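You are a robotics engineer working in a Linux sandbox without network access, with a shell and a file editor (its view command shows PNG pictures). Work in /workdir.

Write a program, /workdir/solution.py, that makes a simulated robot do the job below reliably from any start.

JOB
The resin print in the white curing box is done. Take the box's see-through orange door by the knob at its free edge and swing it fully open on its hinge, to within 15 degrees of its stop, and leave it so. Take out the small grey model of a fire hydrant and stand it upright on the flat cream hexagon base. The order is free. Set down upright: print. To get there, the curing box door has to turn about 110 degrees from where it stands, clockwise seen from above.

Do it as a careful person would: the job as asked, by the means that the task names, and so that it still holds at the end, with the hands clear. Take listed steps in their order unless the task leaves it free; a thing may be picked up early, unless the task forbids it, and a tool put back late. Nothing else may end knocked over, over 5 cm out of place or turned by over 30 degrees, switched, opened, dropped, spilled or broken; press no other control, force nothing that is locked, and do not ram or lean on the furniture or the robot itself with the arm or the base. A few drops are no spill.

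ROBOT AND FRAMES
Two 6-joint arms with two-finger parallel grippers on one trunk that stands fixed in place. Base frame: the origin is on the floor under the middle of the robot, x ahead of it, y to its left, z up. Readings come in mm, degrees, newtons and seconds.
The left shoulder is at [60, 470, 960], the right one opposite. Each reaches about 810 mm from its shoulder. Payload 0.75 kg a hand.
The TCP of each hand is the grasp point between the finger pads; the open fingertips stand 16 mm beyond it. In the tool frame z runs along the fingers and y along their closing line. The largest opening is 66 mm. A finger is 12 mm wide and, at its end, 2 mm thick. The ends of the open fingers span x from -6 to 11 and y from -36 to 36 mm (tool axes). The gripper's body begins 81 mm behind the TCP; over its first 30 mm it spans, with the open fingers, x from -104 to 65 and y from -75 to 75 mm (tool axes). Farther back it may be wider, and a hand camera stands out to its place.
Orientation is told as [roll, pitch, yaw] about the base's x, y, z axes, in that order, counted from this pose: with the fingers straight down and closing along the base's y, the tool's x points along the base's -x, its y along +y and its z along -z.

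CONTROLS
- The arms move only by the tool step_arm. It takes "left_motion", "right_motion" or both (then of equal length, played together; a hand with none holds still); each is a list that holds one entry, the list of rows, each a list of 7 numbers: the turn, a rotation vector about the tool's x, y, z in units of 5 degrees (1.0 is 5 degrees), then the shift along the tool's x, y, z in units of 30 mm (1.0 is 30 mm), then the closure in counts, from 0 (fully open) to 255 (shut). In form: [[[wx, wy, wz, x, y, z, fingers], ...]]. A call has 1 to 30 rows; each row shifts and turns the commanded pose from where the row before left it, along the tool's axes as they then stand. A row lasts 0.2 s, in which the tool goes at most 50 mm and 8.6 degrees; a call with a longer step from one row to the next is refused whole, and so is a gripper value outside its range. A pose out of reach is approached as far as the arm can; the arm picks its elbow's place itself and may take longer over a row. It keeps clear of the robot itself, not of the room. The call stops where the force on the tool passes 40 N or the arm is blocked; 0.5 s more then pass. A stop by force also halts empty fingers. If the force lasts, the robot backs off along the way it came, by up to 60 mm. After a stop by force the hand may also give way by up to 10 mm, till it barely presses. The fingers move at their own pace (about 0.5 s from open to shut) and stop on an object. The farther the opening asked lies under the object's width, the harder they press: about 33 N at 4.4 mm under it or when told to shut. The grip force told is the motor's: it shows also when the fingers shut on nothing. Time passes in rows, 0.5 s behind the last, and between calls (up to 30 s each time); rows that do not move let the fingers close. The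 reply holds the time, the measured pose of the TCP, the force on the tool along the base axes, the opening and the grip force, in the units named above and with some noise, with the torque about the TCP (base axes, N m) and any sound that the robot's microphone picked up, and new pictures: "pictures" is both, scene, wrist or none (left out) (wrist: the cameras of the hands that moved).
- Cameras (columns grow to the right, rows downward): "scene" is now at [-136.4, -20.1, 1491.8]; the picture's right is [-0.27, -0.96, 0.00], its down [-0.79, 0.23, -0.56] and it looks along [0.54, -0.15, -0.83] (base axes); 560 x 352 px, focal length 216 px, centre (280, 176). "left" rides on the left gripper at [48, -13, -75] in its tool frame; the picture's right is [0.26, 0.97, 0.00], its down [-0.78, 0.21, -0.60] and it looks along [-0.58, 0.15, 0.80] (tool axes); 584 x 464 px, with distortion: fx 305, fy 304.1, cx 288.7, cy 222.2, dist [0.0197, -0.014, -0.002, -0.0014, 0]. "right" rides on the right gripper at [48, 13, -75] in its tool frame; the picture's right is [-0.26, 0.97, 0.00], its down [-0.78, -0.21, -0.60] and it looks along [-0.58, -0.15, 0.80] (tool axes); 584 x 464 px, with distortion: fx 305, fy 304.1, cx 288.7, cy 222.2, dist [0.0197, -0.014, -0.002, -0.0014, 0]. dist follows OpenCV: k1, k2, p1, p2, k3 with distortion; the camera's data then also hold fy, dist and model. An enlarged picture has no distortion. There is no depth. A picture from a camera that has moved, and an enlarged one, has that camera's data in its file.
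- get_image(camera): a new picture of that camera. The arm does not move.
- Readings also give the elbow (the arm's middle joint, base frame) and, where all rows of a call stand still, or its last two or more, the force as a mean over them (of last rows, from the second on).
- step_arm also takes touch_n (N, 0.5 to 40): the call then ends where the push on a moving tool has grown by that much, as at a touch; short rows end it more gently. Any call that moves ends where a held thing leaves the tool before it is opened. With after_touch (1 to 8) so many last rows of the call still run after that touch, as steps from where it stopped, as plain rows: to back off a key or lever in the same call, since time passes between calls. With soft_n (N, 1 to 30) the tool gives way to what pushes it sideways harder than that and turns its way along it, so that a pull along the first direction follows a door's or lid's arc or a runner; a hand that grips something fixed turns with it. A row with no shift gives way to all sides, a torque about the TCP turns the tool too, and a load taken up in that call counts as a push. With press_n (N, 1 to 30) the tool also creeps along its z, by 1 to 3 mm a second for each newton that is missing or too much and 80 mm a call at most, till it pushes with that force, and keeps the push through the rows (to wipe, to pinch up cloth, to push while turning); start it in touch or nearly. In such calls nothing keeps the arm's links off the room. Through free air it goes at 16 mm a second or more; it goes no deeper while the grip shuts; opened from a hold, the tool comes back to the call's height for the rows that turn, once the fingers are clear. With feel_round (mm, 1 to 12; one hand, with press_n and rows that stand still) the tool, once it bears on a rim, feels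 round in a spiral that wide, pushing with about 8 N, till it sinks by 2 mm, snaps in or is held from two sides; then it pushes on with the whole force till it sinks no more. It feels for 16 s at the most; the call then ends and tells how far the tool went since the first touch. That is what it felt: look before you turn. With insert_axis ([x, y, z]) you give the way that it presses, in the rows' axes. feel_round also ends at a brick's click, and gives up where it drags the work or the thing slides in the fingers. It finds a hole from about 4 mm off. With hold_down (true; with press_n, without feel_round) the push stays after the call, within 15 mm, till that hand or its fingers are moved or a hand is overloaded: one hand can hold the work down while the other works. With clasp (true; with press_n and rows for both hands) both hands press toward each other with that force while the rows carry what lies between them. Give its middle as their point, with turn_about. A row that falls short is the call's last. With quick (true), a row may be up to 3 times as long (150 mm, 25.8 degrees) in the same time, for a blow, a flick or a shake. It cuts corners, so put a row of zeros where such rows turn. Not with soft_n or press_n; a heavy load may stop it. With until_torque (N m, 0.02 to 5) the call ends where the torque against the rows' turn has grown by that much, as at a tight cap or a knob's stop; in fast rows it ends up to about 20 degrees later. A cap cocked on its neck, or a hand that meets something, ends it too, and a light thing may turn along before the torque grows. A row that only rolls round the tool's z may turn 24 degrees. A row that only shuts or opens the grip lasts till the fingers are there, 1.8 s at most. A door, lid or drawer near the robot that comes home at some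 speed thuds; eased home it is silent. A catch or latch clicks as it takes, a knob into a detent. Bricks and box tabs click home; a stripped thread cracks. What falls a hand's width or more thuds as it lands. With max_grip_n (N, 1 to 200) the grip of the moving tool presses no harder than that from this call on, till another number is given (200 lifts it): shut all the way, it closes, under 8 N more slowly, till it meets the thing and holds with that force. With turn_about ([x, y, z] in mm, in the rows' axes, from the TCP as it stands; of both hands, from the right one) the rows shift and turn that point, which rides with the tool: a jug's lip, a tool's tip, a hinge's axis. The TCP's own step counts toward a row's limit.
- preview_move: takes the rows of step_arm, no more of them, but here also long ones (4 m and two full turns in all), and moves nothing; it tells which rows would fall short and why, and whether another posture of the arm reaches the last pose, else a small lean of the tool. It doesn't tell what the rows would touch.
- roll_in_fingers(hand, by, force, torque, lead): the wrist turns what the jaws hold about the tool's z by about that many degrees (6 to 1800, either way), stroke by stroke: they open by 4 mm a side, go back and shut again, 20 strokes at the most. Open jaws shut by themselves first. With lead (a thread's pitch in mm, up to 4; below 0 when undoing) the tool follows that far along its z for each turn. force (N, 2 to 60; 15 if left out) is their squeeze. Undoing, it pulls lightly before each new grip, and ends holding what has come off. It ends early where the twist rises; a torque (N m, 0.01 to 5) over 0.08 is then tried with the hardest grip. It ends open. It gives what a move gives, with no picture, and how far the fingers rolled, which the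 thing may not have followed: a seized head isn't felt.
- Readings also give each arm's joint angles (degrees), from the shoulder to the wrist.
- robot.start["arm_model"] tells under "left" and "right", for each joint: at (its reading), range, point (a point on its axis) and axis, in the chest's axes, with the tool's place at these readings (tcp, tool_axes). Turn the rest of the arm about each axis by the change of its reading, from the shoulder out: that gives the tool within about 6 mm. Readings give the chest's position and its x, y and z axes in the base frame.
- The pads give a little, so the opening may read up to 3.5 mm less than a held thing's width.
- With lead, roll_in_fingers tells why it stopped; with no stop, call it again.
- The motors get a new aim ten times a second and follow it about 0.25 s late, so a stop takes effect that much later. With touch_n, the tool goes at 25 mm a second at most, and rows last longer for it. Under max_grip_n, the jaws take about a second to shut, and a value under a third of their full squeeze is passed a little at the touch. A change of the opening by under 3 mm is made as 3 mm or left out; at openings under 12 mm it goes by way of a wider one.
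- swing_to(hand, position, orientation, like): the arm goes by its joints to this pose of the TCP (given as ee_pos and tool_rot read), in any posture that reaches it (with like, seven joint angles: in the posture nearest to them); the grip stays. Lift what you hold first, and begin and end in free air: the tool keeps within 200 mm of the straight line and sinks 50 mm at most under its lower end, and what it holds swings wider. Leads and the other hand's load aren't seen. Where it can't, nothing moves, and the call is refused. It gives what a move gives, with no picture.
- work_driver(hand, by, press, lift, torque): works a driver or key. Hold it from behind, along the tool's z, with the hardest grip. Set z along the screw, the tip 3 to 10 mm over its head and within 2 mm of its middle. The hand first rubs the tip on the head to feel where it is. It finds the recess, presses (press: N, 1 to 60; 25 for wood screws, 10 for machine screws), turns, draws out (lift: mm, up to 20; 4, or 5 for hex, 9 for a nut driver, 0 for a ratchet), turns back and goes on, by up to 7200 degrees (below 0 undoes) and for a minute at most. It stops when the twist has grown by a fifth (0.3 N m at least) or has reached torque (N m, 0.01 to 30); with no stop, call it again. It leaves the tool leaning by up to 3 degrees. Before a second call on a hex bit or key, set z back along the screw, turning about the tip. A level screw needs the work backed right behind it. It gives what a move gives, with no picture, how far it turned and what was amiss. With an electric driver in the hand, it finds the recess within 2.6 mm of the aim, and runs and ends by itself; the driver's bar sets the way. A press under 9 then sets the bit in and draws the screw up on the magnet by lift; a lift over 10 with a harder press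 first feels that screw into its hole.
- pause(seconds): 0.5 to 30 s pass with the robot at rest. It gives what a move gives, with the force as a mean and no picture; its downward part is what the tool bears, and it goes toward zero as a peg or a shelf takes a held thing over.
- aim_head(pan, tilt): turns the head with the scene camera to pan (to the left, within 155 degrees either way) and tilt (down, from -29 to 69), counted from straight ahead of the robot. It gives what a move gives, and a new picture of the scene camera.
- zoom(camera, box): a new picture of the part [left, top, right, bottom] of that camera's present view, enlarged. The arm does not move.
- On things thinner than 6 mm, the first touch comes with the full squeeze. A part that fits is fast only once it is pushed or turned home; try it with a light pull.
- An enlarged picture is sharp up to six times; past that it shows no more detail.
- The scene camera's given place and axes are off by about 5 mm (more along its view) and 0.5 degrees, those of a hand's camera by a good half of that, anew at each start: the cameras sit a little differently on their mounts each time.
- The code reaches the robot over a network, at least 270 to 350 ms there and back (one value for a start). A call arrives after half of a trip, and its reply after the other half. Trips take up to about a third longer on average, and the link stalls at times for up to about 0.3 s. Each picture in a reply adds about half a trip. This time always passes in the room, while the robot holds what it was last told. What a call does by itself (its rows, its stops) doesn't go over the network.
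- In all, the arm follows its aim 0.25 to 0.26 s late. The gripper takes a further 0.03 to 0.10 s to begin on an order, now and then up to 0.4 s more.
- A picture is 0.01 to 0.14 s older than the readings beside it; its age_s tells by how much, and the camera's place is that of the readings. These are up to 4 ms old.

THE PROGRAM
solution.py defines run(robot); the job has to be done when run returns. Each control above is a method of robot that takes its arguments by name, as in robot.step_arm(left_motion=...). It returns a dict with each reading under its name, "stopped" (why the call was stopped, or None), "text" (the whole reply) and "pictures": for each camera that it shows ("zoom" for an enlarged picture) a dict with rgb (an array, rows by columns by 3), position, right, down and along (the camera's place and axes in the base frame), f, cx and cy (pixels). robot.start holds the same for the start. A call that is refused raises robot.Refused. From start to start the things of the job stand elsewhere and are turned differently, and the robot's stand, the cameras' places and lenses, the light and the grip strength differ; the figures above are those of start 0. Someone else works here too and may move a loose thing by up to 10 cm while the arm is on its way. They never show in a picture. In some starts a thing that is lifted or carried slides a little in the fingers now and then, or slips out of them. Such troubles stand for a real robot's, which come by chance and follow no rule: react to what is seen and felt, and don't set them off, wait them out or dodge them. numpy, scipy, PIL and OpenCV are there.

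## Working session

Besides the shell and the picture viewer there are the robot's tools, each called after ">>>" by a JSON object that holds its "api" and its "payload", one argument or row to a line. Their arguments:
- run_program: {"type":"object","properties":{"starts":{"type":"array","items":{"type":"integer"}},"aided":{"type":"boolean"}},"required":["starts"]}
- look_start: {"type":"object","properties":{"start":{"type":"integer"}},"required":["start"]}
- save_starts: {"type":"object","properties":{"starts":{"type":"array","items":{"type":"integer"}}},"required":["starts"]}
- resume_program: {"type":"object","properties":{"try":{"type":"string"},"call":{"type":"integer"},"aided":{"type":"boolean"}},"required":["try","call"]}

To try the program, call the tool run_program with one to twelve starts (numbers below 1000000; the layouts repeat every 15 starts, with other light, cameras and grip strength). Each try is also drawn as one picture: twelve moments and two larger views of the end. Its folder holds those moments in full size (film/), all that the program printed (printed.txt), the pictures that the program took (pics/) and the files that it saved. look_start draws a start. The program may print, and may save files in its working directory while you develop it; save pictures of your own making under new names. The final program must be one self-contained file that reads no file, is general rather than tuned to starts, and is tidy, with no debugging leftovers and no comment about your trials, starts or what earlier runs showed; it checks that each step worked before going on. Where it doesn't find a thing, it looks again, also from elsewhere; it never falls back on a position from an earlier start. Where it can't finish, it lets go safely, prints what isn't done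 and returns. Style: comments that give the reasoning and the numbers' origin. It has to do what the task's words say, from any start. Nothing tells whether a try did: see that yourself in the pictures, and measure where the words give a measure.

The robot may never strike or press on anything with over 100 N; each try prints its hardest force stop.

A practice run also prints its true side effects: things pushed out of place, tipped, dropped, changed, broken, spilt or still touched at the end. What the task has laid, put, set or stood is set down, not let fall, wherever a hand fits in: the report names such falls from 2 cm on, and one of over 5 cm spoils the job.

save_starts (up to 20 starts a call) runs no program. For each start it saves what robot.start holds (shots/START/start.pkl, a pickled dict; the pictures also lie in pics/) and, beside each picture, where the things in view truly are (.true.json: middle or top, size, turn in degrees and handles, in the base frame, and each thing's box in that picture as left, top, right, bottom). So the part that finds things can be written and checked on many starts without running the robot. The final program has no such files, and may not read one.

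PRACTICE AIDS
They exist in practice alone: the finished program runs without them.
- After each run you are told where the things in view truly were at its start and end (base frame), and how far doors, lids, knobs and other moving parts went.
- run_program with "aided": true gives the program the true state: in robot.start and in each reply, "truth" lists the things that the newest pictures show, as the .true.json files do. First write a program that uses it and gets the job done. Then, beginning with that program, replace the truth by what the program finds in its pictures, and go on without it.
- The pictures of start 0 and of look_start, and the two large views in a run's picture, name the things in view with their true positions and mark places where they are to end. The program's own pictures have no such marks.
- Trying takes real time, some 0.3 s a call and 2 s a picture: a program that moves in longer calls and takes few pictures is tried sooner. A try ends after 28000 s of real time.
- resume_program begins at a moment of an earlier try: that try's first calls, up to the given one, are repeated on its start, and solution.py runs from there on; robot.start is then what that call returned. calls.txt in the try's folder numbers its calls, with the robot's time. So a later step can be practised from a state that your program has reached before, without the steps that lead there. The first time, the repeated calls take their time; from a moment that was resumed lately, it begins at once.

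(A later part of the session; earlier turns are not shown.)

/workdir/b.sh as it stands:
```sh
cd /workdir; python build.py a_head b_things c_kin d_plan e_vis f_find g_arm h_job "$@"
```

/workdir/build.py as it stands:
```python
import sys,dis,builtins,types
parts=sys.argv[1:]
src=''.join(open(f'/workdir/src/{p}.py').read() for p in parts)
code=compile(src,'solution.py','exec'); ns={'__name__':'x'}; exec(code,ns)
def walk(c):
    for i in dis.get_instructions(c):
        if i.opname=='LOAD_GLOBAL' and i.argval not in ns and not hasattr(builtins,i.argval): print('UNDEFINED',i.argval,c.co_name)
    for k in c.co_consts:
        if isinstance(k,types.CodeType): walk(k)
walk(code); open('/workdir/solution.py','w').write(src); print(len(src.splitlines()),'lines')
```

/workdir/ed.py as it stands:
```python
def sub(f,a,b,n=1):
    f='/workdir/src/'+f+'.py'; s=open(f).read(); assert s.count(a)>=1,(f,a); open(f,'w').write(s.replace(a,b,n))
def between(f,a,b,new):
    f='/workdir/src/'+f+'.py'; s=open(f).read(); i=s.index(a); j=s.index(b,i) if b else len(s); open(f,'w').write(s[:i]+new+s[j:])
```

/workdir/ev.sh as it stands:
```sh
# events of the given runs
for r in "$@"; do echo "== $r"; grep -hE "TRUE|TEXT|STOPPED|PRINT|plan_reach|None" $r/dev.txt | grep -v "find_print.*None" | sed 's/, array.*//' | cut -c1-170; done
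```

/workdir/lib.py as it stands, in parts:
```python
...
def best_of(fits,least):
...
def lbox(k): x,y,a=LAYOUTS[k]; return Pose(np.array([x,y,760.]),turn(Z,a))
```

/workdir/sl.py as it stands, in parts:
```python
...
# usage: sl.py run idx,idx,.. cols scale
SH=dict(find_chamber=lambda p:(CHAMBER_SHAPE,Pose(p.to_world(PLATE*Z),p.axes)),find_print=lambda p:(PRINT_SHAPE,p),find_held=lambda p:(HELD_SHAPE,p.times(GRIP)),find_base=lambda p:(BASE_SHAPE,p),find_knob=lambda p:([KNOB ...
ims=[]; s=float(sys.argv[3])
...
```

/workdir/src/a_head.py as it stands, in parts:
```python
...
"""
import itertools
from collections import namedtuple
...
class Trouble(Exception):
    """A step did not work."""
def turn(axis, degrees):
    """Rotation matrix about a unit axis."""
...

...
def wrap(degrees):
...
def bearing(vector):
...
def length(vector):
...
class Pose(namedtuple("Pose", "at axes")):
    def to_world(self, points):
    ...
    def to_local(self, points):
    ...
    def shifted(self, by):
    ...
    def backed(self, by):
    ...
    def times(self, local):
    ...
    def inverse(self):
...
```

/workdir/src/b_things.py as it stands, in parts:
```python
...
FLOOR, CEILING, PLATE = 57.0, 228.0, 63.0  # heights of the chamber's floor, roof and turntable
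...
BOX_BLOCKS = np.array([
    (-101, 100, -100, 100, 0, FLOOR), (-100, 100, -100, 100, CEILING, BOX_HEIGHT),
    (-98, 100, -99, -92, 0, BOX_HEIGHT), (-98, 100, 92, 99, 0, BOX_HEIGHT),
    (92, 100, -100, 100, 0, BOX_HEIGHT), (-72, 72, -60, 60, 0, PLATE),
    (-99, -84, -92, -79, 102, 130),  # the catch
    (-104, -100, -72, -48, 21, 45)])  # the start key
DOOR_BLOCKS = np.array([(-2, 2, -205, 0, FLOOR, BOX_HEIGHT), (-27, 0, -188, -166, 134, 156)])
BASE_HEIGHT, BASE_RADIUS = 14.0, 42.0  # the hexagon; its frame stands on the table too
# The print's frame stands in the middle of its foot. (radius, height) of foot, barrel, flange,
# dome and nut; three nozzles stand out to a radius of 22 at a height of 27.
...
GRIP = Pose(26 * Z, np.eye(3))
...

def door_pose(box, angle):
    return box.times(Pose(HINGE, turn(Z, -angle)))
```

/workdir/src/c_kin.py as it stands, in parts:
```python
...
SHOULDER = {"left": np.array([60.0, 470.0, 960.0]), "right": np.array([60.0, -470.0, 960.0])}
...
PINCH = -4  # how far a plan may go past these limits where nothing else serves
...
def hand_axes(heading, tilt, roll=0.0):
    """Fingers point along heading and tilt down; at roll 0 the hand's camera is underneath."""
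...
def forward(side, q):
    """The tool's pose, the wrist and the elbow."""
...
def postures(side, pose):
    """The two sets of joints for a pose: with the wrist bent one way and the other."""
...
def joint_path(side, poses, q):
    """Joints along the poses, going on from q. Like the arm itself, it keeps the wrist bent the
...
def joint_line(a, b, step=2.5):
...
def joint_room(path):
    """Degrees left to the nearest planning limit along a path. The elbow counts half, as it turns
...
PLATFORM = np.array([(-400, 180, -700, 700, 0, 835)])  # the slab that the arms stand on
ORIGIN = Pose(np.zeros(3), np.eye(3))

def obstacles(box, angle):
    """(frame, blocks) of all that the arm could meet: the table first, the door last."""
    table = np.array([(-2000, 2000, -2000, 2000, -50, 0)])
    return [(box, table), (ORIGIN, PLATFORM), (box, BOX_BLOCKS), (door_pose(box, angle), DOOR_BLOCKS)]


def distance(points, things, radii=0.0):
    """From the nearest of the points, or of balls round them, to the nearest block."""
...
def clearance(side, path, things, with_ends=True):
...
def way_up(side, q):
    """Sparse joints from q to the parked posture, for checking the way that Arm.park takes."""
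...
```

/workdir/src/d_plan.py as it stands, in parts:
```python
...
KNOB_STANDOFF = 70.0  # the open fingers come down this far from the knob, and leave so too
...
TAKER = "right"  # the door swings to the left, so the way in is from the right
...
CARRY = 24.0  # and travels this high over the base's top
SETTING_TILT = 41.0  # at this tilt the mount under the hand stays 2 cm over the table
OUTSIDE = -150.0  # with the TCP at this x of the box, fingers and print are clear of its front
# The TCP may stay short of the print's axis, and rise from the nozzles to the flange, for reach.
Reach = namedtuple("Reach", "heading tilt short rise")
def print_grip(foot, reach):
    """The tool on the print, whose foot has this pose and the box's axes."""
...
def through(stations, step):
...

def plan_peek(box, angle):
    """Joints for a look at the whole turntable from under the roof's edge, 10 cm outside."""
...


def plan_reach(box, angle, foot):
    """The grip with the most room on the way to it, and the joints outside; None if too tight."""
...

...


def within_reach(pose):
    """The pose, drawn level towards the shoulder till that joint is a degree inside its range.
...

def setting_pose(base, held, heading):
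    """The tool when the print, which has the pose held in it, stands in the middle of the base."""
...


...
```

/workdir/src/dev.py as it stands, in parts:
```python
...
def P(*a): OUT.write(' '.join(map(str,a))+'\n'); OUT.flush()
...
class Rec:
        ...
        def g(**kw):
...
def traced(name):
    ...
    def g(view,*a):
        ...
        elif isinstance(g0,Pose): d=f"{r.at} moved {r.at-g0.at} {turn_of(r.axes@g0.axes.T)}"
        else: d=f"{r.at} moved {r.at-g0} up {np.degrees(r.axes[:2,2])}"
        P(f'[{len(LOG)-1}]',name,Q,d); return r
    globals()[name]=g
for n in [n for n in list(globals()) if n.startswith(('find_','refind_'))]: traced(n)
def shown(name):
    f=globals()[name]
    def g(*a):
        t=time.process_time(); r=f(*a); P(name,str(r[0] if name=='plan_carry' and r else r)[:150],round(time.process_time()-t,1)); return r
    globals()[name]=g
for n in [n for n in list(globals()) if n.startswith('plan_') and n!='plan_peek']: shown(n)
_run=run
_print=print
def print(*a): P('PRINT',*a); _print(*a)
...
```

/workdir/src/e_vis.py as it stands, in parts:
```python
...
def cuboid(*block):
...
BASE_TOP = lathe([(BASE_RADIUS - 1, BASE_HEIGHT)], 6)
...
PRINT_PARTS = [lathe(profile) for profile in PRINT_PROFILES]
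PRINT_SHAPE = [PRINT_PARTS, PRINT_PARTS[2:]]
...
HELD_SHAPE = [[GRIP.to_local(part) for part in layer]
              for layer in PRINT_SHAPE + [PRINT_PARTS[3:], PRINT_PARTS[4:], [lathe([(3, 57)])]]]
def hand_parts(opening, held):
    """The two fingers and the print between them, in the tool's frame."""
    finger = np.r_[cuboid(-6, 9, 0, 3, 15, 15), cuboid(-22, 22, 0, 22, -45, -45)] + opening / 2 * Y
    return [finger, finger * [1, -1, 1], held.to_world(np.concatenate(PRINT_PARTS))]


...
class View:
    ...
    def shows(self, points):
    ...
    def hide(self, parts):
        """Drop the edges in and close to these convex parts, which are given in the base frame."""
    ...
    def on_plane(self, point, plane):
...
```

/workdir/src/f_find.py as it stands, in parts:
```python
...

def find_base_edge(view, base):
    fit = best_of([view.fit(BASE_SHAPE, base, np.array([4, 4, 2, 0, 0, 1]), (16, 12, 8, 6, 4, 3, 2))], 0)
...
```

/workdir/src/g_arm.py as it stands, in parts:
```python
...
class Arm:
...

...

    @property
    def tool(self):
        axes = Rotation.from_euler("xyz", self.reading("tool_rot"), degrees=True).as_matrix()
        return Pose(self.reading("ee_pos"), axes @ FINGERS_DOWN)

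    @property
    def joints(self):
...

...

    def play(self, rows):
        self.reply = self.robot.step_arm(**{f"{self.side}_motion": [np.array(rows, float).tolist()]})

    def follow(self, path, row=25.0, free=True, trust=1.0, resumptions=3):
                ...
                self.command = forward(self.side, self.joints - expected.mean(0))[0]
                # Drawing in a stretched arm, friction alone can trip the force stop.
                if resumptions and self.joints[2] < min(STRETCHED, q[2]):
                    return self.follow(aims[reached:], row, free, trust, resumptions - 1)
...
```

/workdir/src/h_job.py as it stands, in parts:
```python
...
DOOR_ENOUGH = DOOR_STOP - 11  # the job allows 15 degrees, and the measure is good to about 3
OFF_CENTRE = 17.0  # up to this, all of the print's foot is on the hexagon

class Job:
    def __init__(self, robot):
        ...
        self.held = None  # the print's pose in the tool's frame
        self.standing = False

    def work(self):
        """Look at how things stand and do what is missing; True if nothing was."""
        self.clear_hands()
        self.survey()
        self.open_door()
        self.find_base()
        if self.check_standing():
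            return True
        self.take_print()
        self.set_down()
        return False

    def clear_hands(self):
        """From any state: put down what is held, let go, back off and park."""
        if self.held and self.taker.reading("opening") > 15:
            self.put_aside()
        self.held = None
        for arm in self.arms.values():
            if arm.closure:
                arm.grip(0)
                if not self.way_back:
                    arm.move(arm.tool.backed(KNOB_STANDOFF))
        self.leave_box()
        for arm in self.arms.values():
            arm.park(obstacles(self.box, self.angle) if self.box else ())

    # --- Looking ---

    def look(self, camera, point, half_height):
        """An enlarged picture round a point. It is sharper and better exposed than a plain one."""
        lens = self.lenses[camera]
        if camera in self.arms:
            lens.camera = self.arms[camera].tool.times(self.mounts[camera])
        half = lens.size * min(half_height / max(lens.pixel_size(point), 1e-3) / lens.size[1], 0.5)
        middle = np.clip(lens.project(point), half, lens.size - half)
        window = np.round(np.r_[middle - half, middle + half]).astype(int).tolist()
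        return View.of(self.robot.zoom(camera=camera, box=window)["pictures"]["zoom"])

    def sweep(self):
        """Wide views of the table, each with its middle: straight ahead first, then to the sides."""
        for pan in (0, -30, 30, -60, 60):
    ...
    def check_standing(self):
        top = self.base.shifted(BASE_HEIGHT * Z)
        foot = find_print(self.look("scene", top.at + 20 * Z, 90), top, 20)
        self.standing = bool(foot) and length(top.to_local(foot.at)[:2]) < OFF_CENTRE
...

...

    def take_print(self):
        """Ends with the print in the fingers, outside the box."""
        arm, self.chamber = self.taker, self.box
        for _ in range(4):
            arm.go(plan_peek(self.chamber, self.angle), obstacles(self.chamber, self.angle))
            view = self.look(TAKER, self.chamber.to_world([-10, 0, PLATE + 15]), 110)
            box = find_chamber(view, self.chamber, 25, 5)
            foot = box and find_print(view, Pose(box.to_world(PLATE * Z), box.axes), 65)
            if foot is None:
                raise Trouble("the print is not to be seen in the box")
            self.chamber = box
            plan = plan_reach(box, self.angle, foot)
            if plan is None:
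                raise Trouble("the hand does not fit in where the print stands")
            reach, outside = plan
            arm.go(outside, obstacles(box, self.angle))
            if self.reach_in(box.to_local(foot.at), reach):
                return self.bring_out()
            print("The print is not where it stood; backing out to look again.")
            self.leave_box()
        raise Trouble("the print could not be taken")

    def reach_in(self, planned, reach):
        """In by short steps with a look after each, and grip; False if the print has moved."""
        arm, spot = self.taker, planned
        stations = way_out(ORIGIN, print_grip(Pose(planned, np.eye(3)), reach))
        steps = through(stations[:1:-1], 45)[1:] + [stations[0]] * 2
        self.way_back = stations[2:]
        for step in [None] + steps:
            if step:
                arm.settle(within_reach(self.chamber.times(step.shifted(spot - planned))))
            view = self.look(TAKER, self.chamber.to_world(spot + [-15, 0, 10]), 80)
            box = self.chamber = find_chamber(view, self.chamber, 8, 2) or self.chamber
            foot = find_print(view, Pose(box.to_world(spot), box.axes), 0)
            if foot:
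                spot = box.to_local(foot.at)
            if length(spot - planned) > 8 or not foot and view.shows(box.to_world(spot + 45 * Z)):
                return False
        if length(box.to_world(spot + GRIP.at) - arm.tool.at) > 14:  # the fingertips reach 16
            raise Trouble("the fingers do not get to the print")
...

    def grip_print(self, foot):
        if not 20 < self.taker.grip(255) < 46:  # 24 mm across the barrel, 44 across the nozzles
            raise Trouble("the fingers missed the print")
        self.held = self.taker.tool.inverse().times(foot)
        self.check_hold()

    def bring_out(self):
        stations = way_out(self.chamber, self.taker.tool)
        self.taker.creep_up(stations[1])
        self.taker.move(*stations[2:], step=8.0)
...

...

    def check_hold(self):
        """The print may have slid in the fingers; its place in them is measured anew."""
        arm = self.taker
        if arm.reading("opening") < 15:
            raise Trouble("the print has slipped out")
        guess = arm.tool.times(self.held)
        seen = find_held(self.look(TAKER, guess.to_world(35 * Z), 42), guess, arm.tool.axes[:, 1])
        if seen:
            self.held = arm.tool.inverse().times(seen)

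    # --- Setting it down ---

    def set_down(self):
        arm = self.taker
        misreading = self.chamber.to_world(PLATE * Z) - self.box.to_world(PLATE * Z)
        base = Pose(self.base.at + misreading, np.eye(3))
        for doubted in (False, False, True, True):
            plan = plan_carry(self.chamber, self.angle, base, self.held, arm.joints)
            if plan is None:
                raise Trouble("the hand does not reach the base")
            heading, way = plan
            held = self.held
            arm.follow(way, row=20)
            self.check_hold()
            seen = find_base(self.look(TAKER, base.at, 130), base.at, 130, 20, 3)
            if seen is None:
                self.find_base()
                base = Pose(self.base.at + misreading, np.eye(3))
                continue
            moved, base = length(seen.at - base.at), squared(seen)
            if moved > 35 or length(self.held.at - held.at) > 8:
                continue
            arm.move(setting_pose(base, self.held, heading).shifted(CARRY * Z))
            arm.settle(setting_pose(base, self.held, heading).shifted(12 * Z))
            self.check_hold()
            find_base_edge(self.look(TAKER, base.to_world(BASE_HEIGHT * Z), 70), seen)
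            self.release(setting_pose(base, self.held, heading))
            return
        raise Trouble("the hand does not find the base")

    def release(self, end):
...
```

View /workdir/tmp/m.png

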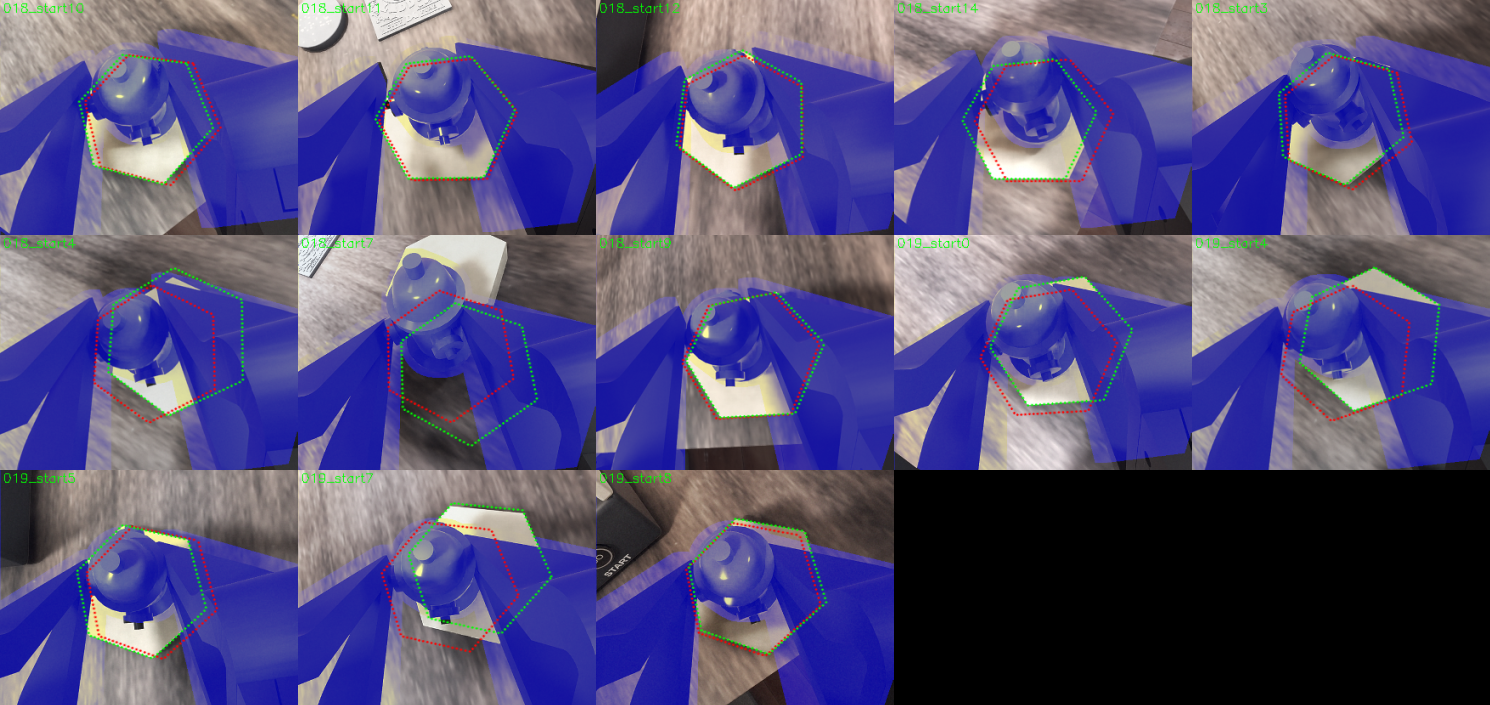

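```bash
cd /workdir && cp -r src tmp/src_019 && python - <<'E'
from ed import *
sub('e_vis','cuboid(-22, 22, 0, 22, -45, -45)','cuboid(-20, 20, 3, 22, -45, -45)')
# ---- things
sub('b_things','''

def door_pose''','''# On its side it rests on the foot's rim and a nozzle. Here the foot points along x.
LYING = Pose(17 * Z, turn(Y, -90) @ turn(Z, 180)).times(GRIP.inverse())


def stands(foot):
    return foot.axes[2, 2] > 0.7


def door_pose''')
# ---- finders
between('f_find','def find_base_edge',None,'''def find_loose(view, ground, reach):
    """The print, standing or lying, on the xy plane of ground within reach of its origin."""
    steps = np.arange(-(reach // 70), reach // 70 + 1) * 70.0
    attitudes = [ORIGIN] + [Pose(np.zeros(3), turn(Z, yaw)).times(LYING) for yaw in range(0, 360, 15)]
    guesses = [ground.times(attitude.shifted([x, y, 0]))
               for x in steps for y in steps for attitude in attitudes]
    fits = []
    for guess in view.search(PRINT_SHAPE, [g for g in guesses if view.shows(g.at)], 45, 16):
        level = ground.shifted((0 if stands(guess) else LYING.at[2]) * Z)
        spread = np.array([5, 5, 4, 1, 1, 0] if stands(guess) else [5, 5, 4, 3, 3, 6])
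        fits.append(view.fit(PRINT_SHAPE, Pose(view.on_plane(guess.at, level), guess.axes), spread))
    fit = best_of(fits, 0.45)
    return fit and fit.pose


def refind_loose(view, foot, reach):
    """The same print from close by, where its size tells its distance."""
    guesses = view.nearer_and_farther(foot.times(GRIP), np.linspace(-0.7, 0.7, 7) * reach)
    fit = best_of([view.fit(HELD_SHAPE, guess, np.array([6, 6, 6, 3, 3, 5]), (12, 8, 6, 4, 3, 2, 2))
                   for guess in view.search(HELD_SHAPE, guesses, reach, 5, 2.5)], 0.4)
    return fit and fit.pose.times(GRIP.inverse())


def find_base_under(view, base):
    """The hexagon under the held print, which with the fingers hides three quarters of its rim."""
    fit = best_of([view.fit([[BASE_TOP]], guess, np.array([4, 4, 3, 1, 1, 1.5]))
                   for guess in view.search([[BASE_TOP]], [base], 25, 4, 2.5)], 0.16)
    return fit and fit.pose
''')
# ---- plans
between('d_plan','def plan_peek','def plan_reach','''def roomiest(options, things):
    """Of options (merit, joints along a path, result), the result that is best by its merit and
    its room; None if none gets through."""
    ranked = [(merit + min(joint_room(path), 8), path, result)
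              for merit, path, result in options if joint_room(path) > PINCH]
    best, best_score = None, -np.inf
    for score, path, result in sorted(ranked, key=lambda option: -option[0]):
        if score + 12 <= best_score:
            break
        room = min(clearance(TAKER, path, things), 12)
        if room > 0 and score + room > best_score:
            best, best_score = result, score + room
    return best


def plan_view(poses, things):
    """Joints for the one of these poses that has most room, 25 mm being the least."""
    return max((q for pose in poses for q in postures(TAKER, pose)), key=lambda q: min(
        joint_room([q]), clearance(TAKER, [q] + way_up(TAKER, q), things) - 25, 15))


def peek_poses(box, left):
    """For a look at the whole turntable from under the roof's edge, 10 cm outside."""
    return [box.times(Pose(np.array([-205.0, left, 225]), hand_axes(heading - left / 4, 28, 180)))
            for heading in (-2, 6, -10, 14, -18)]


def overlook_poses(spot):
    """For a look down on a spot of the table, which then lies just beyond the fingertips."""
    headings = bearing(spot - SHOULDER[TAKER]) + np.arange(-30, 31, 15)
    return [Pose(spot + turn(Z, heading) @ [-90, 0, 170], hand_axes(heading, 45, 180))
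            for heading in headings]


''')
between('d_plan','def setting_pose',None,'''def hand_tilt(held):
    """How far the fingers point down when the print, which has the pose held in them, is upright."""
    return np.degrees(np.arcsin(-held.axes[2, 2]))


def can_stand(held):
    """With the camera on top, and leaning less than the 35 degrees at which it would tip over."""
    return held.axes[0, 2] > 0 and hand_tilt(held) > SETTING_TILT - 26


def resting_pose(spot, axes, held):
    """The tool, with these axes, when the print just rests on a level surface round a spot."""
    points = held.to_world(np.concatenate(PRINT_PARTS)) @ axes.T
    middle = axes @ held.to_world(0 * Z if stands(Pose(spot, axes).times(held)) else GRIP.at)
    return Pose(spot - [*middle[:2], points[:, 2].min()], axes)


def setting_pose(ground, held, heading):
    """The tool when the print stands at the origin of ground, if need be on its foot's rim."""
    lean = max(SETTING_TILT - hand_tilt(held), 0)
    axes = turn(Z, heading) @ turn(Y, lean) @ turn(Z, -bearing(held.axes[2])) @ held.axes.T
    return ground.times(resting_pose(np.zeros(3), axes, held))


def plan_carry(box, angle, top, held, q):
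    """(heading, joints along the way) from q to 85 mm short of the base's top or beside it, where
    the print does not hide it from the hand's camera; or None. In case it slips, the print
    travels low, and near the box rather than near the table's edge."""
    start = forward(TAKER, q)[0]
    things = obstacles(box, angle)[1:]  # the height over the table is given by the base
    sink = (top.at[2] + CARRY - start.to_world(held.at)[2]) * Z
    best, best_score = None, -np.inf
    for heading, side, wide in itertools.product(range(-40, 101, 10), (0, -30, 30, -60), (0, 25)):
        end = setting_pose(top, held, heading)
        hover = end.shifted(CARRY * Z - 85 * turn(Z, heading + side) @ X)
        away, swing = -wide * box.axes[:, 0], wrap(bearing(start.axes[:, 2]) - heading)
        outermost = box.to_local(hover.shifted(away).to_world(held.at))[0]
        cost = wide / 15 + abs(swing) / 50 + abs(side) / 30 + max(STRIP - outermost, 0) / 4
        if 15 - cost <= best_score:
            continue
        low = Pose(start.at + sink + away, turn(Z, swing) @ hover.axes)
        way = joint_path(TAKER, through([start, low, hover.shifted(away), hover], 20)[1:], q)
        rest = joint_path(TAKER, through([hover, end.shifted(CARRY * Z), end, end.backed(60)], 30), way[-1])
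        room = min(joint_room(way + rest), 15)
        if room > PINCH and room - cost > best_score:
            feet = np.array([forward(TAKER, joints)[0].to_world(held.at) for joints in way + rest[:4]])
            room = min(room, clearance(TAKER, way[2::2] + rest, things) - 12, distance(feet, things) - 35)
            if room > PINCH and room - cost > best_score:
                best, best_score = (heading, way), room - cost
    return best


# ---------------------------------------------------------------------------------------------
# Planning for a print that has slipped out onto the table. Lying, it can be stood up only from a
# grip that comes from its head's side; where the arm can't come from there, it is turned first.
# ---------------------------------------------------------------------------------------------
PICK_STANDOFF = 90.0


def plan_pick(foot, things):
    """(grip, joints at the standoff), or None. The TCP stays 8 mm short of the print's axis,
    which keeps the fingertips 4 mm over the table."""
    middle = foot.to_world(GRIP.at)
    along = bearing(middle - SHOULDER[TAKER] if stands(foot) else -foot.axes[:, 2])
    options = []
    for skew, tilt, roll in itertools.product(range(-180, 180, 15), (45, 60, 75, 88), (180, 0)):
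        if stands(foot):
            merit = -abs(skew) / 15 - tilt / 8 if roll and tilt <= 60 else None
        elif tilt == 45 and not roll and abs(skew) <= 30:  # fit to stand it up
            merit = 20 - abs(skew) / 4
        else:  # the steeper the hand, the farther it can turn the print
            merit = tilt / 15 + roll / 90 - min(abs(skew), 180 - abs(skew)) / 6
        if merit is not None:
            grip = Pose(middle, hand_axes(along + skew, tilt, roll)).backed(4 if stands(foot) else 8)
            poses = through([grip.backed(PICK_STANDOFF), grip], 30)
            options += [(merit, joint_path(TAKER, poses, q), (grip, q)) for q in postures(TAKER, poses[0])]
    return roomiest(options, things[1:])


def plan_aside(box, held, q, things):
    """(resting pose, joints along the way to 35 mm over it) on a free spot in front of the box, or
    None. There the print is upright if the grip allows, else its foot points away from the arm."""
    start = forward(TAKER, q)[0]
    margin = min(33, distance(start.at[None], things) - 2)  # the print reaches 32 mm from the TCP
    options = []
    for left, heading in itertools.product((-20, -70, -120), range(-180, 180, 15)):
        spot = box.to_world([STRIP + 10, left, 0])
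        outward = bearing(spot - SHOULDER[TAKER])
        if can_stand(held):
            end, merit = setting_pose(Pose(spot, np.eye(3)), held, outward + heading), -abs(heading) / 15
        else:
            end = resting_pose(spot, turn(Z, heading) @ start.axes, held)
            merit = -abs(wrap(bearing(-end.times(held).axes[:, 2]) - outward)) / 8
        for goal in postures(TAKER, end.shifted(35 * Z)) if distance(spot[None], things[1:]) > 45 else ():
            way = joint_line(q, goal, 4)
            places = np.array([forward(TAKER, joints)[0].at for joints in way])
            if distance(places, things) > margin:
                detour = length(np.diff(places, axis=0)).sum() / 40
                options.append((merit - detour, way[::2] + joint_path(TAKER, [end], goal), (end, way)))
    return roomiest(options, things[1:])
''')
sub('d_plan','''# The TCP may stay short''','''STRIP = -170.0  # the door sweeps the table up to this x free of things; its edge is 5 cm farther
# The TCP may stay short''')
sub('c_kin','''def obstacles(box, angle):
    """(frame, blocks) of all that the arm could meet: the table first, the door last."""
    table = np.array([(-2000, 2000, -2000, 2000, -50, 0)])
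    return [(box, table), (ORIGIN, PLATFORM), (box, BOX_BLOCKS), (door_pose(box, angle), DOOR_BLOCKS)]
''','''def obstacles(box, angle, base=None):
    """(frame, blocks) of all that the arm could meet: table, platform, box, door and base."""
    table = np.array([(-2000, 2000, -2000, 2000, -50, 0)])
    things = [(box, table), (ORIGIN, PLATFORM), (box, BOX_BLOCKS), (door_pose(box, angle), DOOR_BLOCKS)]
    return things + ([(base, BASE_BLOCKS)] if base else [])
''')
sub('b_things','''# The print's frame stands''','''BASE_BLOCKS = np.array([(-21, 21, -36, 36, 0, BASE_HEIGHT), (-38, 38, -18, 18, 0, BASE_HEIGHT)])
# The print's frame stands''')
# ---- arm
sub('g_arm','''                # Drawing in a stretched arm, friction alone can trip the force stop.
                if resumptions and self.joints[2] < min(STRETCHED, q[2]):''','''                # Drawing in a stretched arm, friction alone can trip the force stop; and a thing
                # that has only slid in the fingers is still held.
                slid = "left the tool" in self.reply["stopped"] and self.holds
                if resumptions and (slid or self.joints[2] < min(STRETCHED, q[2])):''')
sub('g_arm','''    def play(self, rows):''','''    @property
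    def holds(self):
        """Knob and print are at least 20 mm wide, and the pads give by 3.5."""
        return bool(self.closure) and self.reading("opening") > 14

    def play(self, rows):''')
# ---- job
between('h_job','    def work(self):','    # --- Looking ---','''    def work(self):
        """Look at how things stand and do what is missing; True if nothing was."""
        self.clear_hands()
        self.survey()
        self.open_door()
        self.find_base()
        if self.check_standing():
            return True
        self.take_print()
        if can_stand(self.held):
            self.set_down()
        return False

    def clear_hands(self):
        """From any state: put down what is held, let go, back off and park. The print is tried
        only once, so that a second call lets it go where it is."""
        held, self.held = self.held, None
        if held:
            self.leave_box()
            if self.taker.holds:
                self.release(self.carry_aside(held))
        for arm in self.arms.values():
            if arm.closure:
                arm.grip(0)
                if not (held or self.way_back):
                    arm.move(arm.tool.backed(KNOB_STANDOFF))
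        self.leave_box()
        for arm in self.arms.values():
            arm.park(obstacles(self.box, self.angle) if self.box else ())

    @property
    def felt_base(self):
        """The base as the taking hand would read it, by how it reads the box."""
        return self.base.shifted(self.chamber.to_world(PLATE * Z) - self.box.to_world(PLATE * Z))

    @property
    def things(self):
        return obstacles(self.chamber, self.angle, self.felt_base)

''')
sub('h_job','''        self.standing = False
''','''        self.handled = False  # whether the print may have left the box
        self.standing = False
''')
between('h_job','    def take_print(self):','    def reach_in','''    def take_print(self):
        """Ends with the print in the fingers, clear of the box."""
        self.chamber = self.box
        if not (self.handled and self.take_from_table("scene")
                or self.take_from_box() or self.take_from_table(TAKER)):
            raise Trouble("the print is not to be seen")

    def peek(self):
        """The print in the box, from up to three places."""
        for left in (-10, 25, -50):
            self.taker.go(plan_view(peek_poses(self.chamber, left), self.things), self.things)
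            view = self.look(TAKER, self.chamber.to_world([-10, 0, PLATE + 15]), 110)
            box = find_chamber(view, self.chamber, 25, 5)
            if box:
                self.chamber = box
                foot = find_print(view, Pose(box.to_world(PLATE * Z), box.axes), 65)
                if foot:
                    return foot
        return None

    def take_from_box(self):
        """False if the print is not in there."""
        for _ in range(4):
            foot = self.peek()
            if foot is None:
                return False
            plan = plan_reach(self.chamber, self.angle, foot)
            if plan is None:
                raise Trouble("the hand does not fit in where the print stands")
            reach, outside = plan
            self.taker.go(outside, self.things)
            if self.reach_in(self.chamber.to_local(foot.at), reach):
                self.bring_out()
                return True
            print("The print is not where it stood; backing out to look again.")
            self.leave_box()
        raise Trouble("the print could not be taken")

''')
between('h_job','    def grip_print','    def bring_out','''    def grip_print(self, foot):
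        self.handled = True
        self.taker.grip(255)
        if not self.taker.holds:
            raise Trouble("the fingers missed the print")
        self.held = self.taker.tool.inverse().times(foot)
        self.check_hold()

''')
between('h_job','    def check_hold',None,'''    def check_hold(self):
        """The print may have slid in the fingers; its place in them is measured anew."""
        arm = self.taker
        if not arm.holds:
            raise Trouble("the print has slipped out")
        guess = arm.tool.times(self.held)
        seen = find_held(self.look(TAKER, guess.to_world(35 * Z), 42), guess, arm.tool.axes[:, 1])
        if seen:
            self.held = arm.tool.inverse().times(seen)

    # --- Taking it off the table ---

    def take_from_table(self, camera):
        """Search its way from the box to the base with one camera; False if it is not there."""
        for spot in np.linspace(self.chamber.to_world([STRIP + 10, 10, 0]), self.felt_base.at, 3):
            if camera == TAKER:
                self.taker.go(plan_view(overlook_poses(spot), self.things), self.things)
            else:
                self.taker.park(self.things)
            foot = find_loose(self.look(camera, spot, 130), Pose(spot, self.chamber.axes), 140)
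            if foot and self.pick_up(foot):
                return True
        return False

    def pick_up(self, foot):
        """Down to it with a look before each step, grip and lift; False if it is not there."""
        arm = self.taker
        plan = plan_pick(foot, self.things)
        if plan is None:
            raise Trouble("the hand does not fit in where the print has come to rest")
        grip, standoff = plan
        planned = foot.to_world(GRIP.at)
        arm.go(standoff, self.things)
        for back, reach in ((50, 35), (20, 12), (0, 10), (0, 10)):
            seen = refind_loose(self.look(TAKER, foot.to_world(GRIP.at), 45 + reach), foot, reach)
            if seen is None and back > 0:
                arm.move(grip.backed(PICK_STANDOFF))
                return False
            foot = seen or foot
            arm.settle(within_reach(grip.shifted(foot.to_world(GRIP.at) - planned).backed(back)))
        self.chamber = self.chamber.shifted(foot.to_world(GRIP.at) - planned)
        self.grip_print(as_gripped(foot, grip))
        self.lift()
        if can_stand(self.held) and not stands(foot):
            self.carry_aside(self.held)
        self.check_hold()
        return True

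    def lift(self):
        """Back along the fingers till the print hangs clear of the table and the base."""
        tool = self.taker.tool
        missing = 60 - self.chamber.to_local(tool.at)[2]
        if missing > 3:
            self.taker.move(tool.backed(min(missing / abs(tool.axes[2, 2]), 60)), step=8.0)

    def carry_aside(self, held):
        """To over a free spot, or else stay; gives the tool's pose for resting the print there."""
        arm = self.taker
        self.lift()
        plan = plan_aside(self.chamber, held, arm.joints, self.things)
        if plan is None:
            below = self.chamber.to_world(self.chamber.to_local(arm.tool.at) * [1, 1, 0])
            return resting_pose(below, arm.tool.axes, held)
        arm.follow(plan[1], row=20)
        return plan[0]

    # --- Setting it down ---

    def look_past_hand(self, point, half_height):
        parts = hand_parts(self.taker.reading("opening"), self.held)
        return self.look(TAKER, point, half_height).hide(map(self.taker.tool.to_world, parts))

    def set_down(self):
        arm, base = self.taker, self.felt_base
        for attempt in range(5):
            plan = plan_carry(self.chamber, self.angle, top_of(base), self.held, arm.joints)
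            if plan is None:
                raise Trouble("the hand does not reach the base")
            (heading, way), held = plan, self.held
            arm.follow(way, row=20)
            self.check_hold()
            seen = find_base(self.look_past_hand(base.at, 130), base.at, 130, 20, 3)
            if seen is None:
                self.find_base()
                base = self.felt_base
                continue
            moved, base = length(seen.at - base.at), seen
            if moved > 35 or length(self.held.at - held.at) > 8:
                continue  # the rest of the plan no longer holds
            arm.move(setting_pose(top_of(base), self.held, heading).shifted(CARRY * Z))
            arm.settle(setting_pose(top_of(base), self.held, heading).shifted(14 * Z))
            self.check_hold()
            under = find_base_under(self.look_past_hand(top_of(base).at, 70), base)
            if under or attempt > 1:  # by then it has twice been seen there from beside
                base = base.shifted(((under or base).at - base.at) * [1, 1, 0])
                self.release(setting_pose(top_of(base), self.held, heading))
                return
        raise Trouble("the hand does not find the base")

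    def release(self, end):
        """Down to end and on in short steps till the hand stays behind; let go and back off."""
        arm = self.taker
        arm.move(end.shifted(10 * Z), step=8.0)
        with contextlib.suppress(Trouble):  # a stop is a touch as well
            for depth in range(2, 21, 3):
                arm.move(end.shifted(-depth * Z), step=4.0, free=False)
                if arm.tool.at[2] - end.at[2] + depth > 2:
                    break
        arm.grip(0)
        self.held = None
        arm.move(arm.tool.backed(60), step=8.0)


def top_of(base):
    """Its top with x ahead: which corner of the hexagon points where is of no matter."""
    return Pose(base.to_world(BASE_HEIGHT * Z), base.axes @ turn(Z, -bearing(base.axes[:, 0])))


def as_gripped(foot, grip):
    """Closing pads turn a lying print parallel to them, unless they take it by its ends."""
    skew = (bearing(grip.axes[:, 1]) - bearing(foot.axes[:, 2])) % 180 - 90
    if stands(foot) or abs(skew) > 50:
        return foot
    return Pose(foot.to_world(GRIP.at), turn(Z, skew) @ foot.axes).times(GRIP.inverse())


def run(robot):
    job = Job(robot)
    for _ in range(ROUNDS):
        try:
            if job.work():
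                print("The door is open, and the print stands on the base.")
                return
        except (Trouble, robot.Refused) as trouble:
            print(f"Trouble: {trouble}.")
    for _ in range(3):
        with contextlib.suppress(Trouble, robot.Refused):
            job.clear_hands()
            break
    if job.angle < DOOR_ENOUGH:
        print(f"Not done: the door is open by only about {job.angle:.0f} degrees.")
    if not job.standing:
        print("Not done: the print has not been seen standing on the base.")
''')
sub('h_job','''        top = self.base.shifted(BASE_HEIGHT * Z)
''','''        top = top_of(self.base)
''')
sub('h_job','OFF_CENTRE = 17.0  # up to this, all of the print\'s foot is on the hexagon','OFF_CENTRE = 19.0  # up to this, all of the print\'s foot is on the hexagon\nROUNDS = 9  # two do the job and check it; a slip costs up to three more')
sub('a_head','import itertools','import contextlib\nimport itertools')
E
cat > t3.py <<'E'
from lib import *
H={0:(0,618,-214),1:(1,725,-289),2:(2,512,-172),3:(1,660,-188),4:(4,669,-267),5:(1,624,-200),6:(6,506,-349),7:(7,702,-229),8:(0,514,-161),9:(0,622,-263),10:(10,624,-184),11:(11,602,-325),12:(1,646,-168),14:(0,693,-337)}
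if __name__=='__main__':
  for n,(k,x,y) in H.items():
    box=lbox(k); t=time.time(); base=Pose(np.array([x,y,760.]),np.eye(3)); things=obstacles(box,104,base)
    qs=[plan_view(peek_poses(box,l),things) for l in (-10,25,-50)]+[plan_view(overlook_poses(s),things) for s in np.linspace(box.to_world([-160,10,0]),base.at,3)]
    foot=Pose(box.to_world([-50,0,PLATE]),box.axes)
    reach,q=plan_reach(box,104,foot); held=print_grip(foot,reach).inverse().times(foot); t=time.time()
    r=plan_carry(box,104,base.shifted(14*Z),held,q)
    feet=box.to_local([forward(TAKER,j)[0].to_world(held.at) for j in r[1]])
    print(n,[(round(joint_room([j])),round(clearance(TAKER,[j]+way_up(TAKER,j),things))) for j in qs],tuple(reach),r[0],round(joint_room(r[1])),'base',box.to_local(base.at)[:2].round(),'hover',feet[-1].round(),'minx',feet[:,0].min().round(),round(time.time()-t,1))
E
sh b.sh dev; python t3.py
```

```text
1483 lines
0 [(17, 52), (5, 39), (22, 69), (32, 66), (32, 46), (30, 45)] (-6, 45, 5, 0) -20 2 base [-134. -238.] hover [-170. -161.   38.] minx -170.0 0.5
1 [(21, 70), (7, 51), (19, 73), (32, 73), (16, 45), (18, 45)] (6, 45, 9, 0) 30 1 base [-112. -317.] hover [-172. -257.   38.] minx -172.0 0.4
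2 [(23, 74), (20, 51), (29, 77), (30, 79), (32, 52), (32, 110)] (0, 45, 5, 0) 20 13 base [ -58. -172.] hover [-138. -201.   38.] minx -171.0 1.2
3 [(21, 70), (7, 51), (19, 73), (32, 73), (16, 64), (19, 77)] (6, 45, 9, 0) 60 1 base [ -86. -199.] hover [-168. -221.   38.] minx -168.0 0.5
4 [(24, 52), (10, 39), (15, 68), (32, 59), (32, 45), (26, 99)] (-3, 45, 5, 0) -30 4 base [-135. -361.] hover [-157. -279.   38.] minx -157.0 0.4
5 [(21, 70), (7, 51), (19, 73), (32, 73), (15, 55), (17, 82)] (6, 45, 9, 0) 70 1 base [-120. -182.] hover [-169. -252.   38.] minx -169.0 0.5
6 [(30, 69), (29, 44), (35, 76), (32, 66), (33, 60), (34, 61)] (0, 45, 5, 0) -20 31 base [ -64. -249.] hover [-144. -220.   38.] minx -171.0 0.7
7 [(19, 70), (5, 51), (17, 73), (16, 88), (27, 43), (19, 49)] (6, 45, 9, 0) 40 4 base [-135. -258.] hover [-171. -181.   38.] minx -171.0 0.4
8 [(17, 52), (5, 39), (22, 69), (32, 66), (32, 88), (32, 66)] (-6, 45, 5, 0) 10 2 base [-170. -127.] hover [-162.  -43.   38.] minx -162.0 0.7
9 [(17, 52), (5, 39), (22, 69), (32, 66), (32, 58), (31, 73)] (-6, 45, 5, 0) -20 2 base [-165. -276.] hover [-158. -191.   38.] minx -158.0 0.5
10 [(22, 52), (8, 39), (24, 65), (16, 78), (31, 64), (27, 82)] (-3, 45, 5, 0) -10 6 base [-158. -272.] hover [-166. -187.   38.] minx -166.0 0.4
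11 [(27, 70), (25, 47), (35, 76), (32, 69), (32, 72), (32, 63)] (0, 45, 5, 0) -10 21 base [ -18. -275.] hover [-102. -260.   38.] minx -171.0 0.7
12 [(21, 70), (7, 51), (19, 73), (32, 73), (16, 62), (19, 55)] (6, 45, 9, 0) 50 1 base [ -82. -175.] hover [-167. -183.   38.] minx -167.0 0.5
14 [(17, 52), (5, 39), (22, 69), (32, 66), (32, 54), (25, 118)] (-6, 45, 5, 0) -20 2 base [-168. -378.] hover [-160. -294.   38.] minx -160.0 0.4
```

```bash
cd /workdir && cat > src/dev2.py <<'E'

# ---- drill: drop the print somewhere again and again
def rounds(job,robot):
    for k in range(ROUNDS):
        try:
            if job.work(): return k
        except (Trouble, robot.Refused) as t: P('PRINT Trouble',t); job.look(TAKER, job.taker.tool.at, 1000)
def _run(robot):
    job=Job(robot); rng=np.random.default_rng()
    for ep in range(EPISODES):
        t0=job.taker.reply['time_s']; k=rounds(job,robot); P('PRINT EPISODE',ep,'rounds',k,'time',round(job.taker.reply['time_s']-t0)); _print('episode',ep,k)
        if k is None or ep==EPISODES-1: break
        try:
            job.chamber=job.box; arm=job.taker; o=TRUTH['hydrant print']
            if not job.pick_up(Pose(np.array(o['centre'])-28*Z,np.eye(3))): P('PRINT drill: not seen'); continue
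            for _ in range(200):
                spot=job.chamber.to_world([rng.uniform(-165,-130),rng.uniform(job.box.to_local(job.base.at)[1],30),rng.uniform(58,66)])
                roll=rng.choice([0,1,1,1,1])*rng.choice([-1,1])*rng.uniform(60,180)
                end=Pose(spot,hand_axes(bearing(spot-SHOULDER[TAKER])+rng.uniform(-70,70),48,180+roll))
                way=joint_line(arm.joints,postures(TAKER,end)[rng.integers(2)],4)
                pl=np.array([forward(TAKER,j)[0].at for j in way])
                if joint_room(way)>0 and clearance(TAKER,way[::2],job.things)>15 and distance(pl,job.things[1:])>33 and job.chamber.to_local(pl)[:,0].min()>-200 and length((spot-job.base.at)[:2])>70: break
            else: P('PRINT drill: no place')
            arm.follow(way); P('PRINT drill: drop, roll',round(roll)); arm.grip(0); job.held=None; arm.move(arm.tool.backed(50))
        except Trouble as t: P('PRINT drill trouble',t)
EPISODES=4
E
sed -i "s/if n.startswith('plan_') and n!='plan_peek'/if n.startswith('plan_') and n!='plan_view'/; s/P(name,str(r\[0\] if name=='plan_carry' and r else r)\[:150\]/P(name,short(name,r,a)/" src/dev.py && python - <<'E'
from ed import *
sub('dev','def shown(name):','''def att(p): z=p.axes[:,2]; return f"{p.at} head {bearing(z):.0f} tilt {-np.degrees(np.arcsin(z[2])):.0f} camtop {p.axes[2,0]>0}"
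def short(name,r,a):
    if not r: return r
    if name=='plan_carry': return r[0]
    if name=='plan_pick': return att(r[0])+f" foot towards {bearing(-a[0].axes[:,2]):.0f} stands {stands(a[0])} q {np.round(r[1])}"
    if name=='plan_aside': return att(r[0])+f" foot towards {bearing(-r[0].times(a[1]).axes[:,2]):.0f} q {np.round(r[1][-1])}"
    return str(r).split('array')[0][:150]
def shown(name):''')
sub('dev','''up {np.degrees(r.axes[:2,2])}"''','''up {np.degrees(r.axes[:2,2])}"
        if isinstance(r,Pose) and 'loose' in name: d+=f" centre {r.to_world(28*Z)} axis {r.axes[:,2]*100}"''')
E
sed -i 's/find_lying=lambda p:(PRINT_SHAPE,p)/find_loose=lambda p:(PRINT_SHAPE,p),refind_loose=lambda p:(HELD_SHAPE,p.times(GRIP)),find_base_under=lambda p:([[BASE_TOP]],p)/' sl.py; sed -i 's/plan_reach|None/plan_reach|plan_pick|plan_aside|\] find_loose|None/' ev.sh; sh b.sh dev dev2
```

```text
1517 lines
```

>>> {"api": "run_program", "payload": {
  "starts": [1,2],
  "aided": true
}}

```text
start 1: the program ran to its end; ended at 1327 s after 489 calls; force stops 0; side effects: fresh hydrant tipped; fresh hydrant on the floor; fresh hydrant was dropped, not set down; picture: runs/020_start1/film.png
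truly, at the start (base frame, mm): curing box door middle [509.0, -63.0, 906.0], turned to 0.0 degrees (shut 0.0, open 110.0); bare hexagon base middle [725.0, -289.0, 767.0], turned -119.0 degrees; curing box middle [580.0, 14.0, 877.0], turned 45.0 degrees
truly, at the end (base frame, mm): curing box door middle [345.0, -40.0, 906.0], turned to 107.0 degrees (shut 0.0, open 110.0); hydrant print middle [767.0, 278.0, 18.0], turned -30.0 degrees; bare hexagon base middle [725.0, -289.0, 767.0], turned -119.0 degrees
truly, parts that move: curing box door turns from 0 (shut) to 110 (open) degrees: 0 at the start, 0 to 107 on the way, 107 at the end; start key slides from 0 (shut) to 2 (open) mm: -0 at the start, -0 to -0 on the way, -0 at the end; shaker switch turns from -9 (shut) to 9 (open) degrees: -9 at the start, -9 to -9 on the way, -9 at the end; shaker cup slides from 0 (shut) to 4 (open) mm: -0 at the start, -0 to -0 on the way, -0 at the end; turntable switch turns from -9 (shut) to 9 (open) degrees: -9 at the start, -9 to -9 on the way, -9 at the end; curing plate turns from 0 (shut) to 360 (open) degrees: -0 at the start, -0 to 0.7 on the way, 0.3 at the end
episode 0 1
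episode 1 8
episode 2 None

start 2: the program ran to its end; ended at 555 s after 276 calls; force stops 0; side effects: cure box is still touched; picture: runs/020_start2/film.png
truly, at the start (base frame, mm): curing box door middle [465.0, -4.0, 906.0], turned to 0.0 degrees (shut 0.0, open 110.0); bare hexagon base middle [512.0, -172.0, 767.0], turned -169.0 degrees; start key middle [470.0, -60.0, 793.0], slid to -0.0 (shut 0.0, open 2.0); curing box middle [570.0, 0.0, 877.0], turned 0.0 degrees; rough round base middle [660.0, -195.0, 764.0], turned 0.0 degrees
truly, at the end (base frame, mm): curing box door middle [368.0, 131.0, 906.0], turned to 106.8 degrees (shut 0.0, open 110.0); hydrant print middle [570.0, -38.0, 851.0], turned 0.0 degrees; bare hexagon base middle [512.0, -172.0, 767.0], turned -169.0 degrees; curing box middle [570.0, 0.0, 877.0], turned 0.0 degrees; curing plate middle [570.0, 0.0, 821.0], turned to 0.3 degrees (shut 0.0, open 360.0); rough round base middle [660.0, -195.0, 764.0], turned 0.0 degrees; unpainted plaque middle [665.0, -270.0, 762.0], turned -84.0 degrees; shaker cup middle [730.0, -385.0, 841.0], slid to -0.0 (shut 0.0, open 4.0); curing box cord middle [938.0, -27.0, 771.0]; paint shaker middle [730.0, -385.0, 795.0], turned 0.0 degrees; display turntable middle [925.0, -205.0, 778.0], turned 0.0 degrees; turntable platter middle [930.0, -205.0, 801.0], turned to -0.0 degrees (shut 0.0, open 360.0)
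truly, parts that move: curing box door turns from 0 (shut) to 110 (open) degrees: 0 at the start, 0 to 106.8 on the way, 106.8 at the end; start key slides from 0 (shut) to 2 (open) mm: -0 at the start, -0 to -0 on the way, -0 at the end; shaker cup slides from 0 (shut) to 4 (open) mm: -0 at the start, -0 to -0 on the way, -0 at the end; turntable switch turns from -9 (shut) to 9 (open) degrees: -9 at the start, -9 to -9 on the way, -9 at the end; curing plate turns from 0 (shut) to 360 (open) degrees: 0.1 at the start, 0.1 to 0.3 on the way, 0.3 at the end; turntable platter turns from 0 (shut) to 360 (open) degrees: -0 at the start, -0 to -0 on the way, -0 at the end
The print is not where it stood; backing out to look again.
episode 0 None
```

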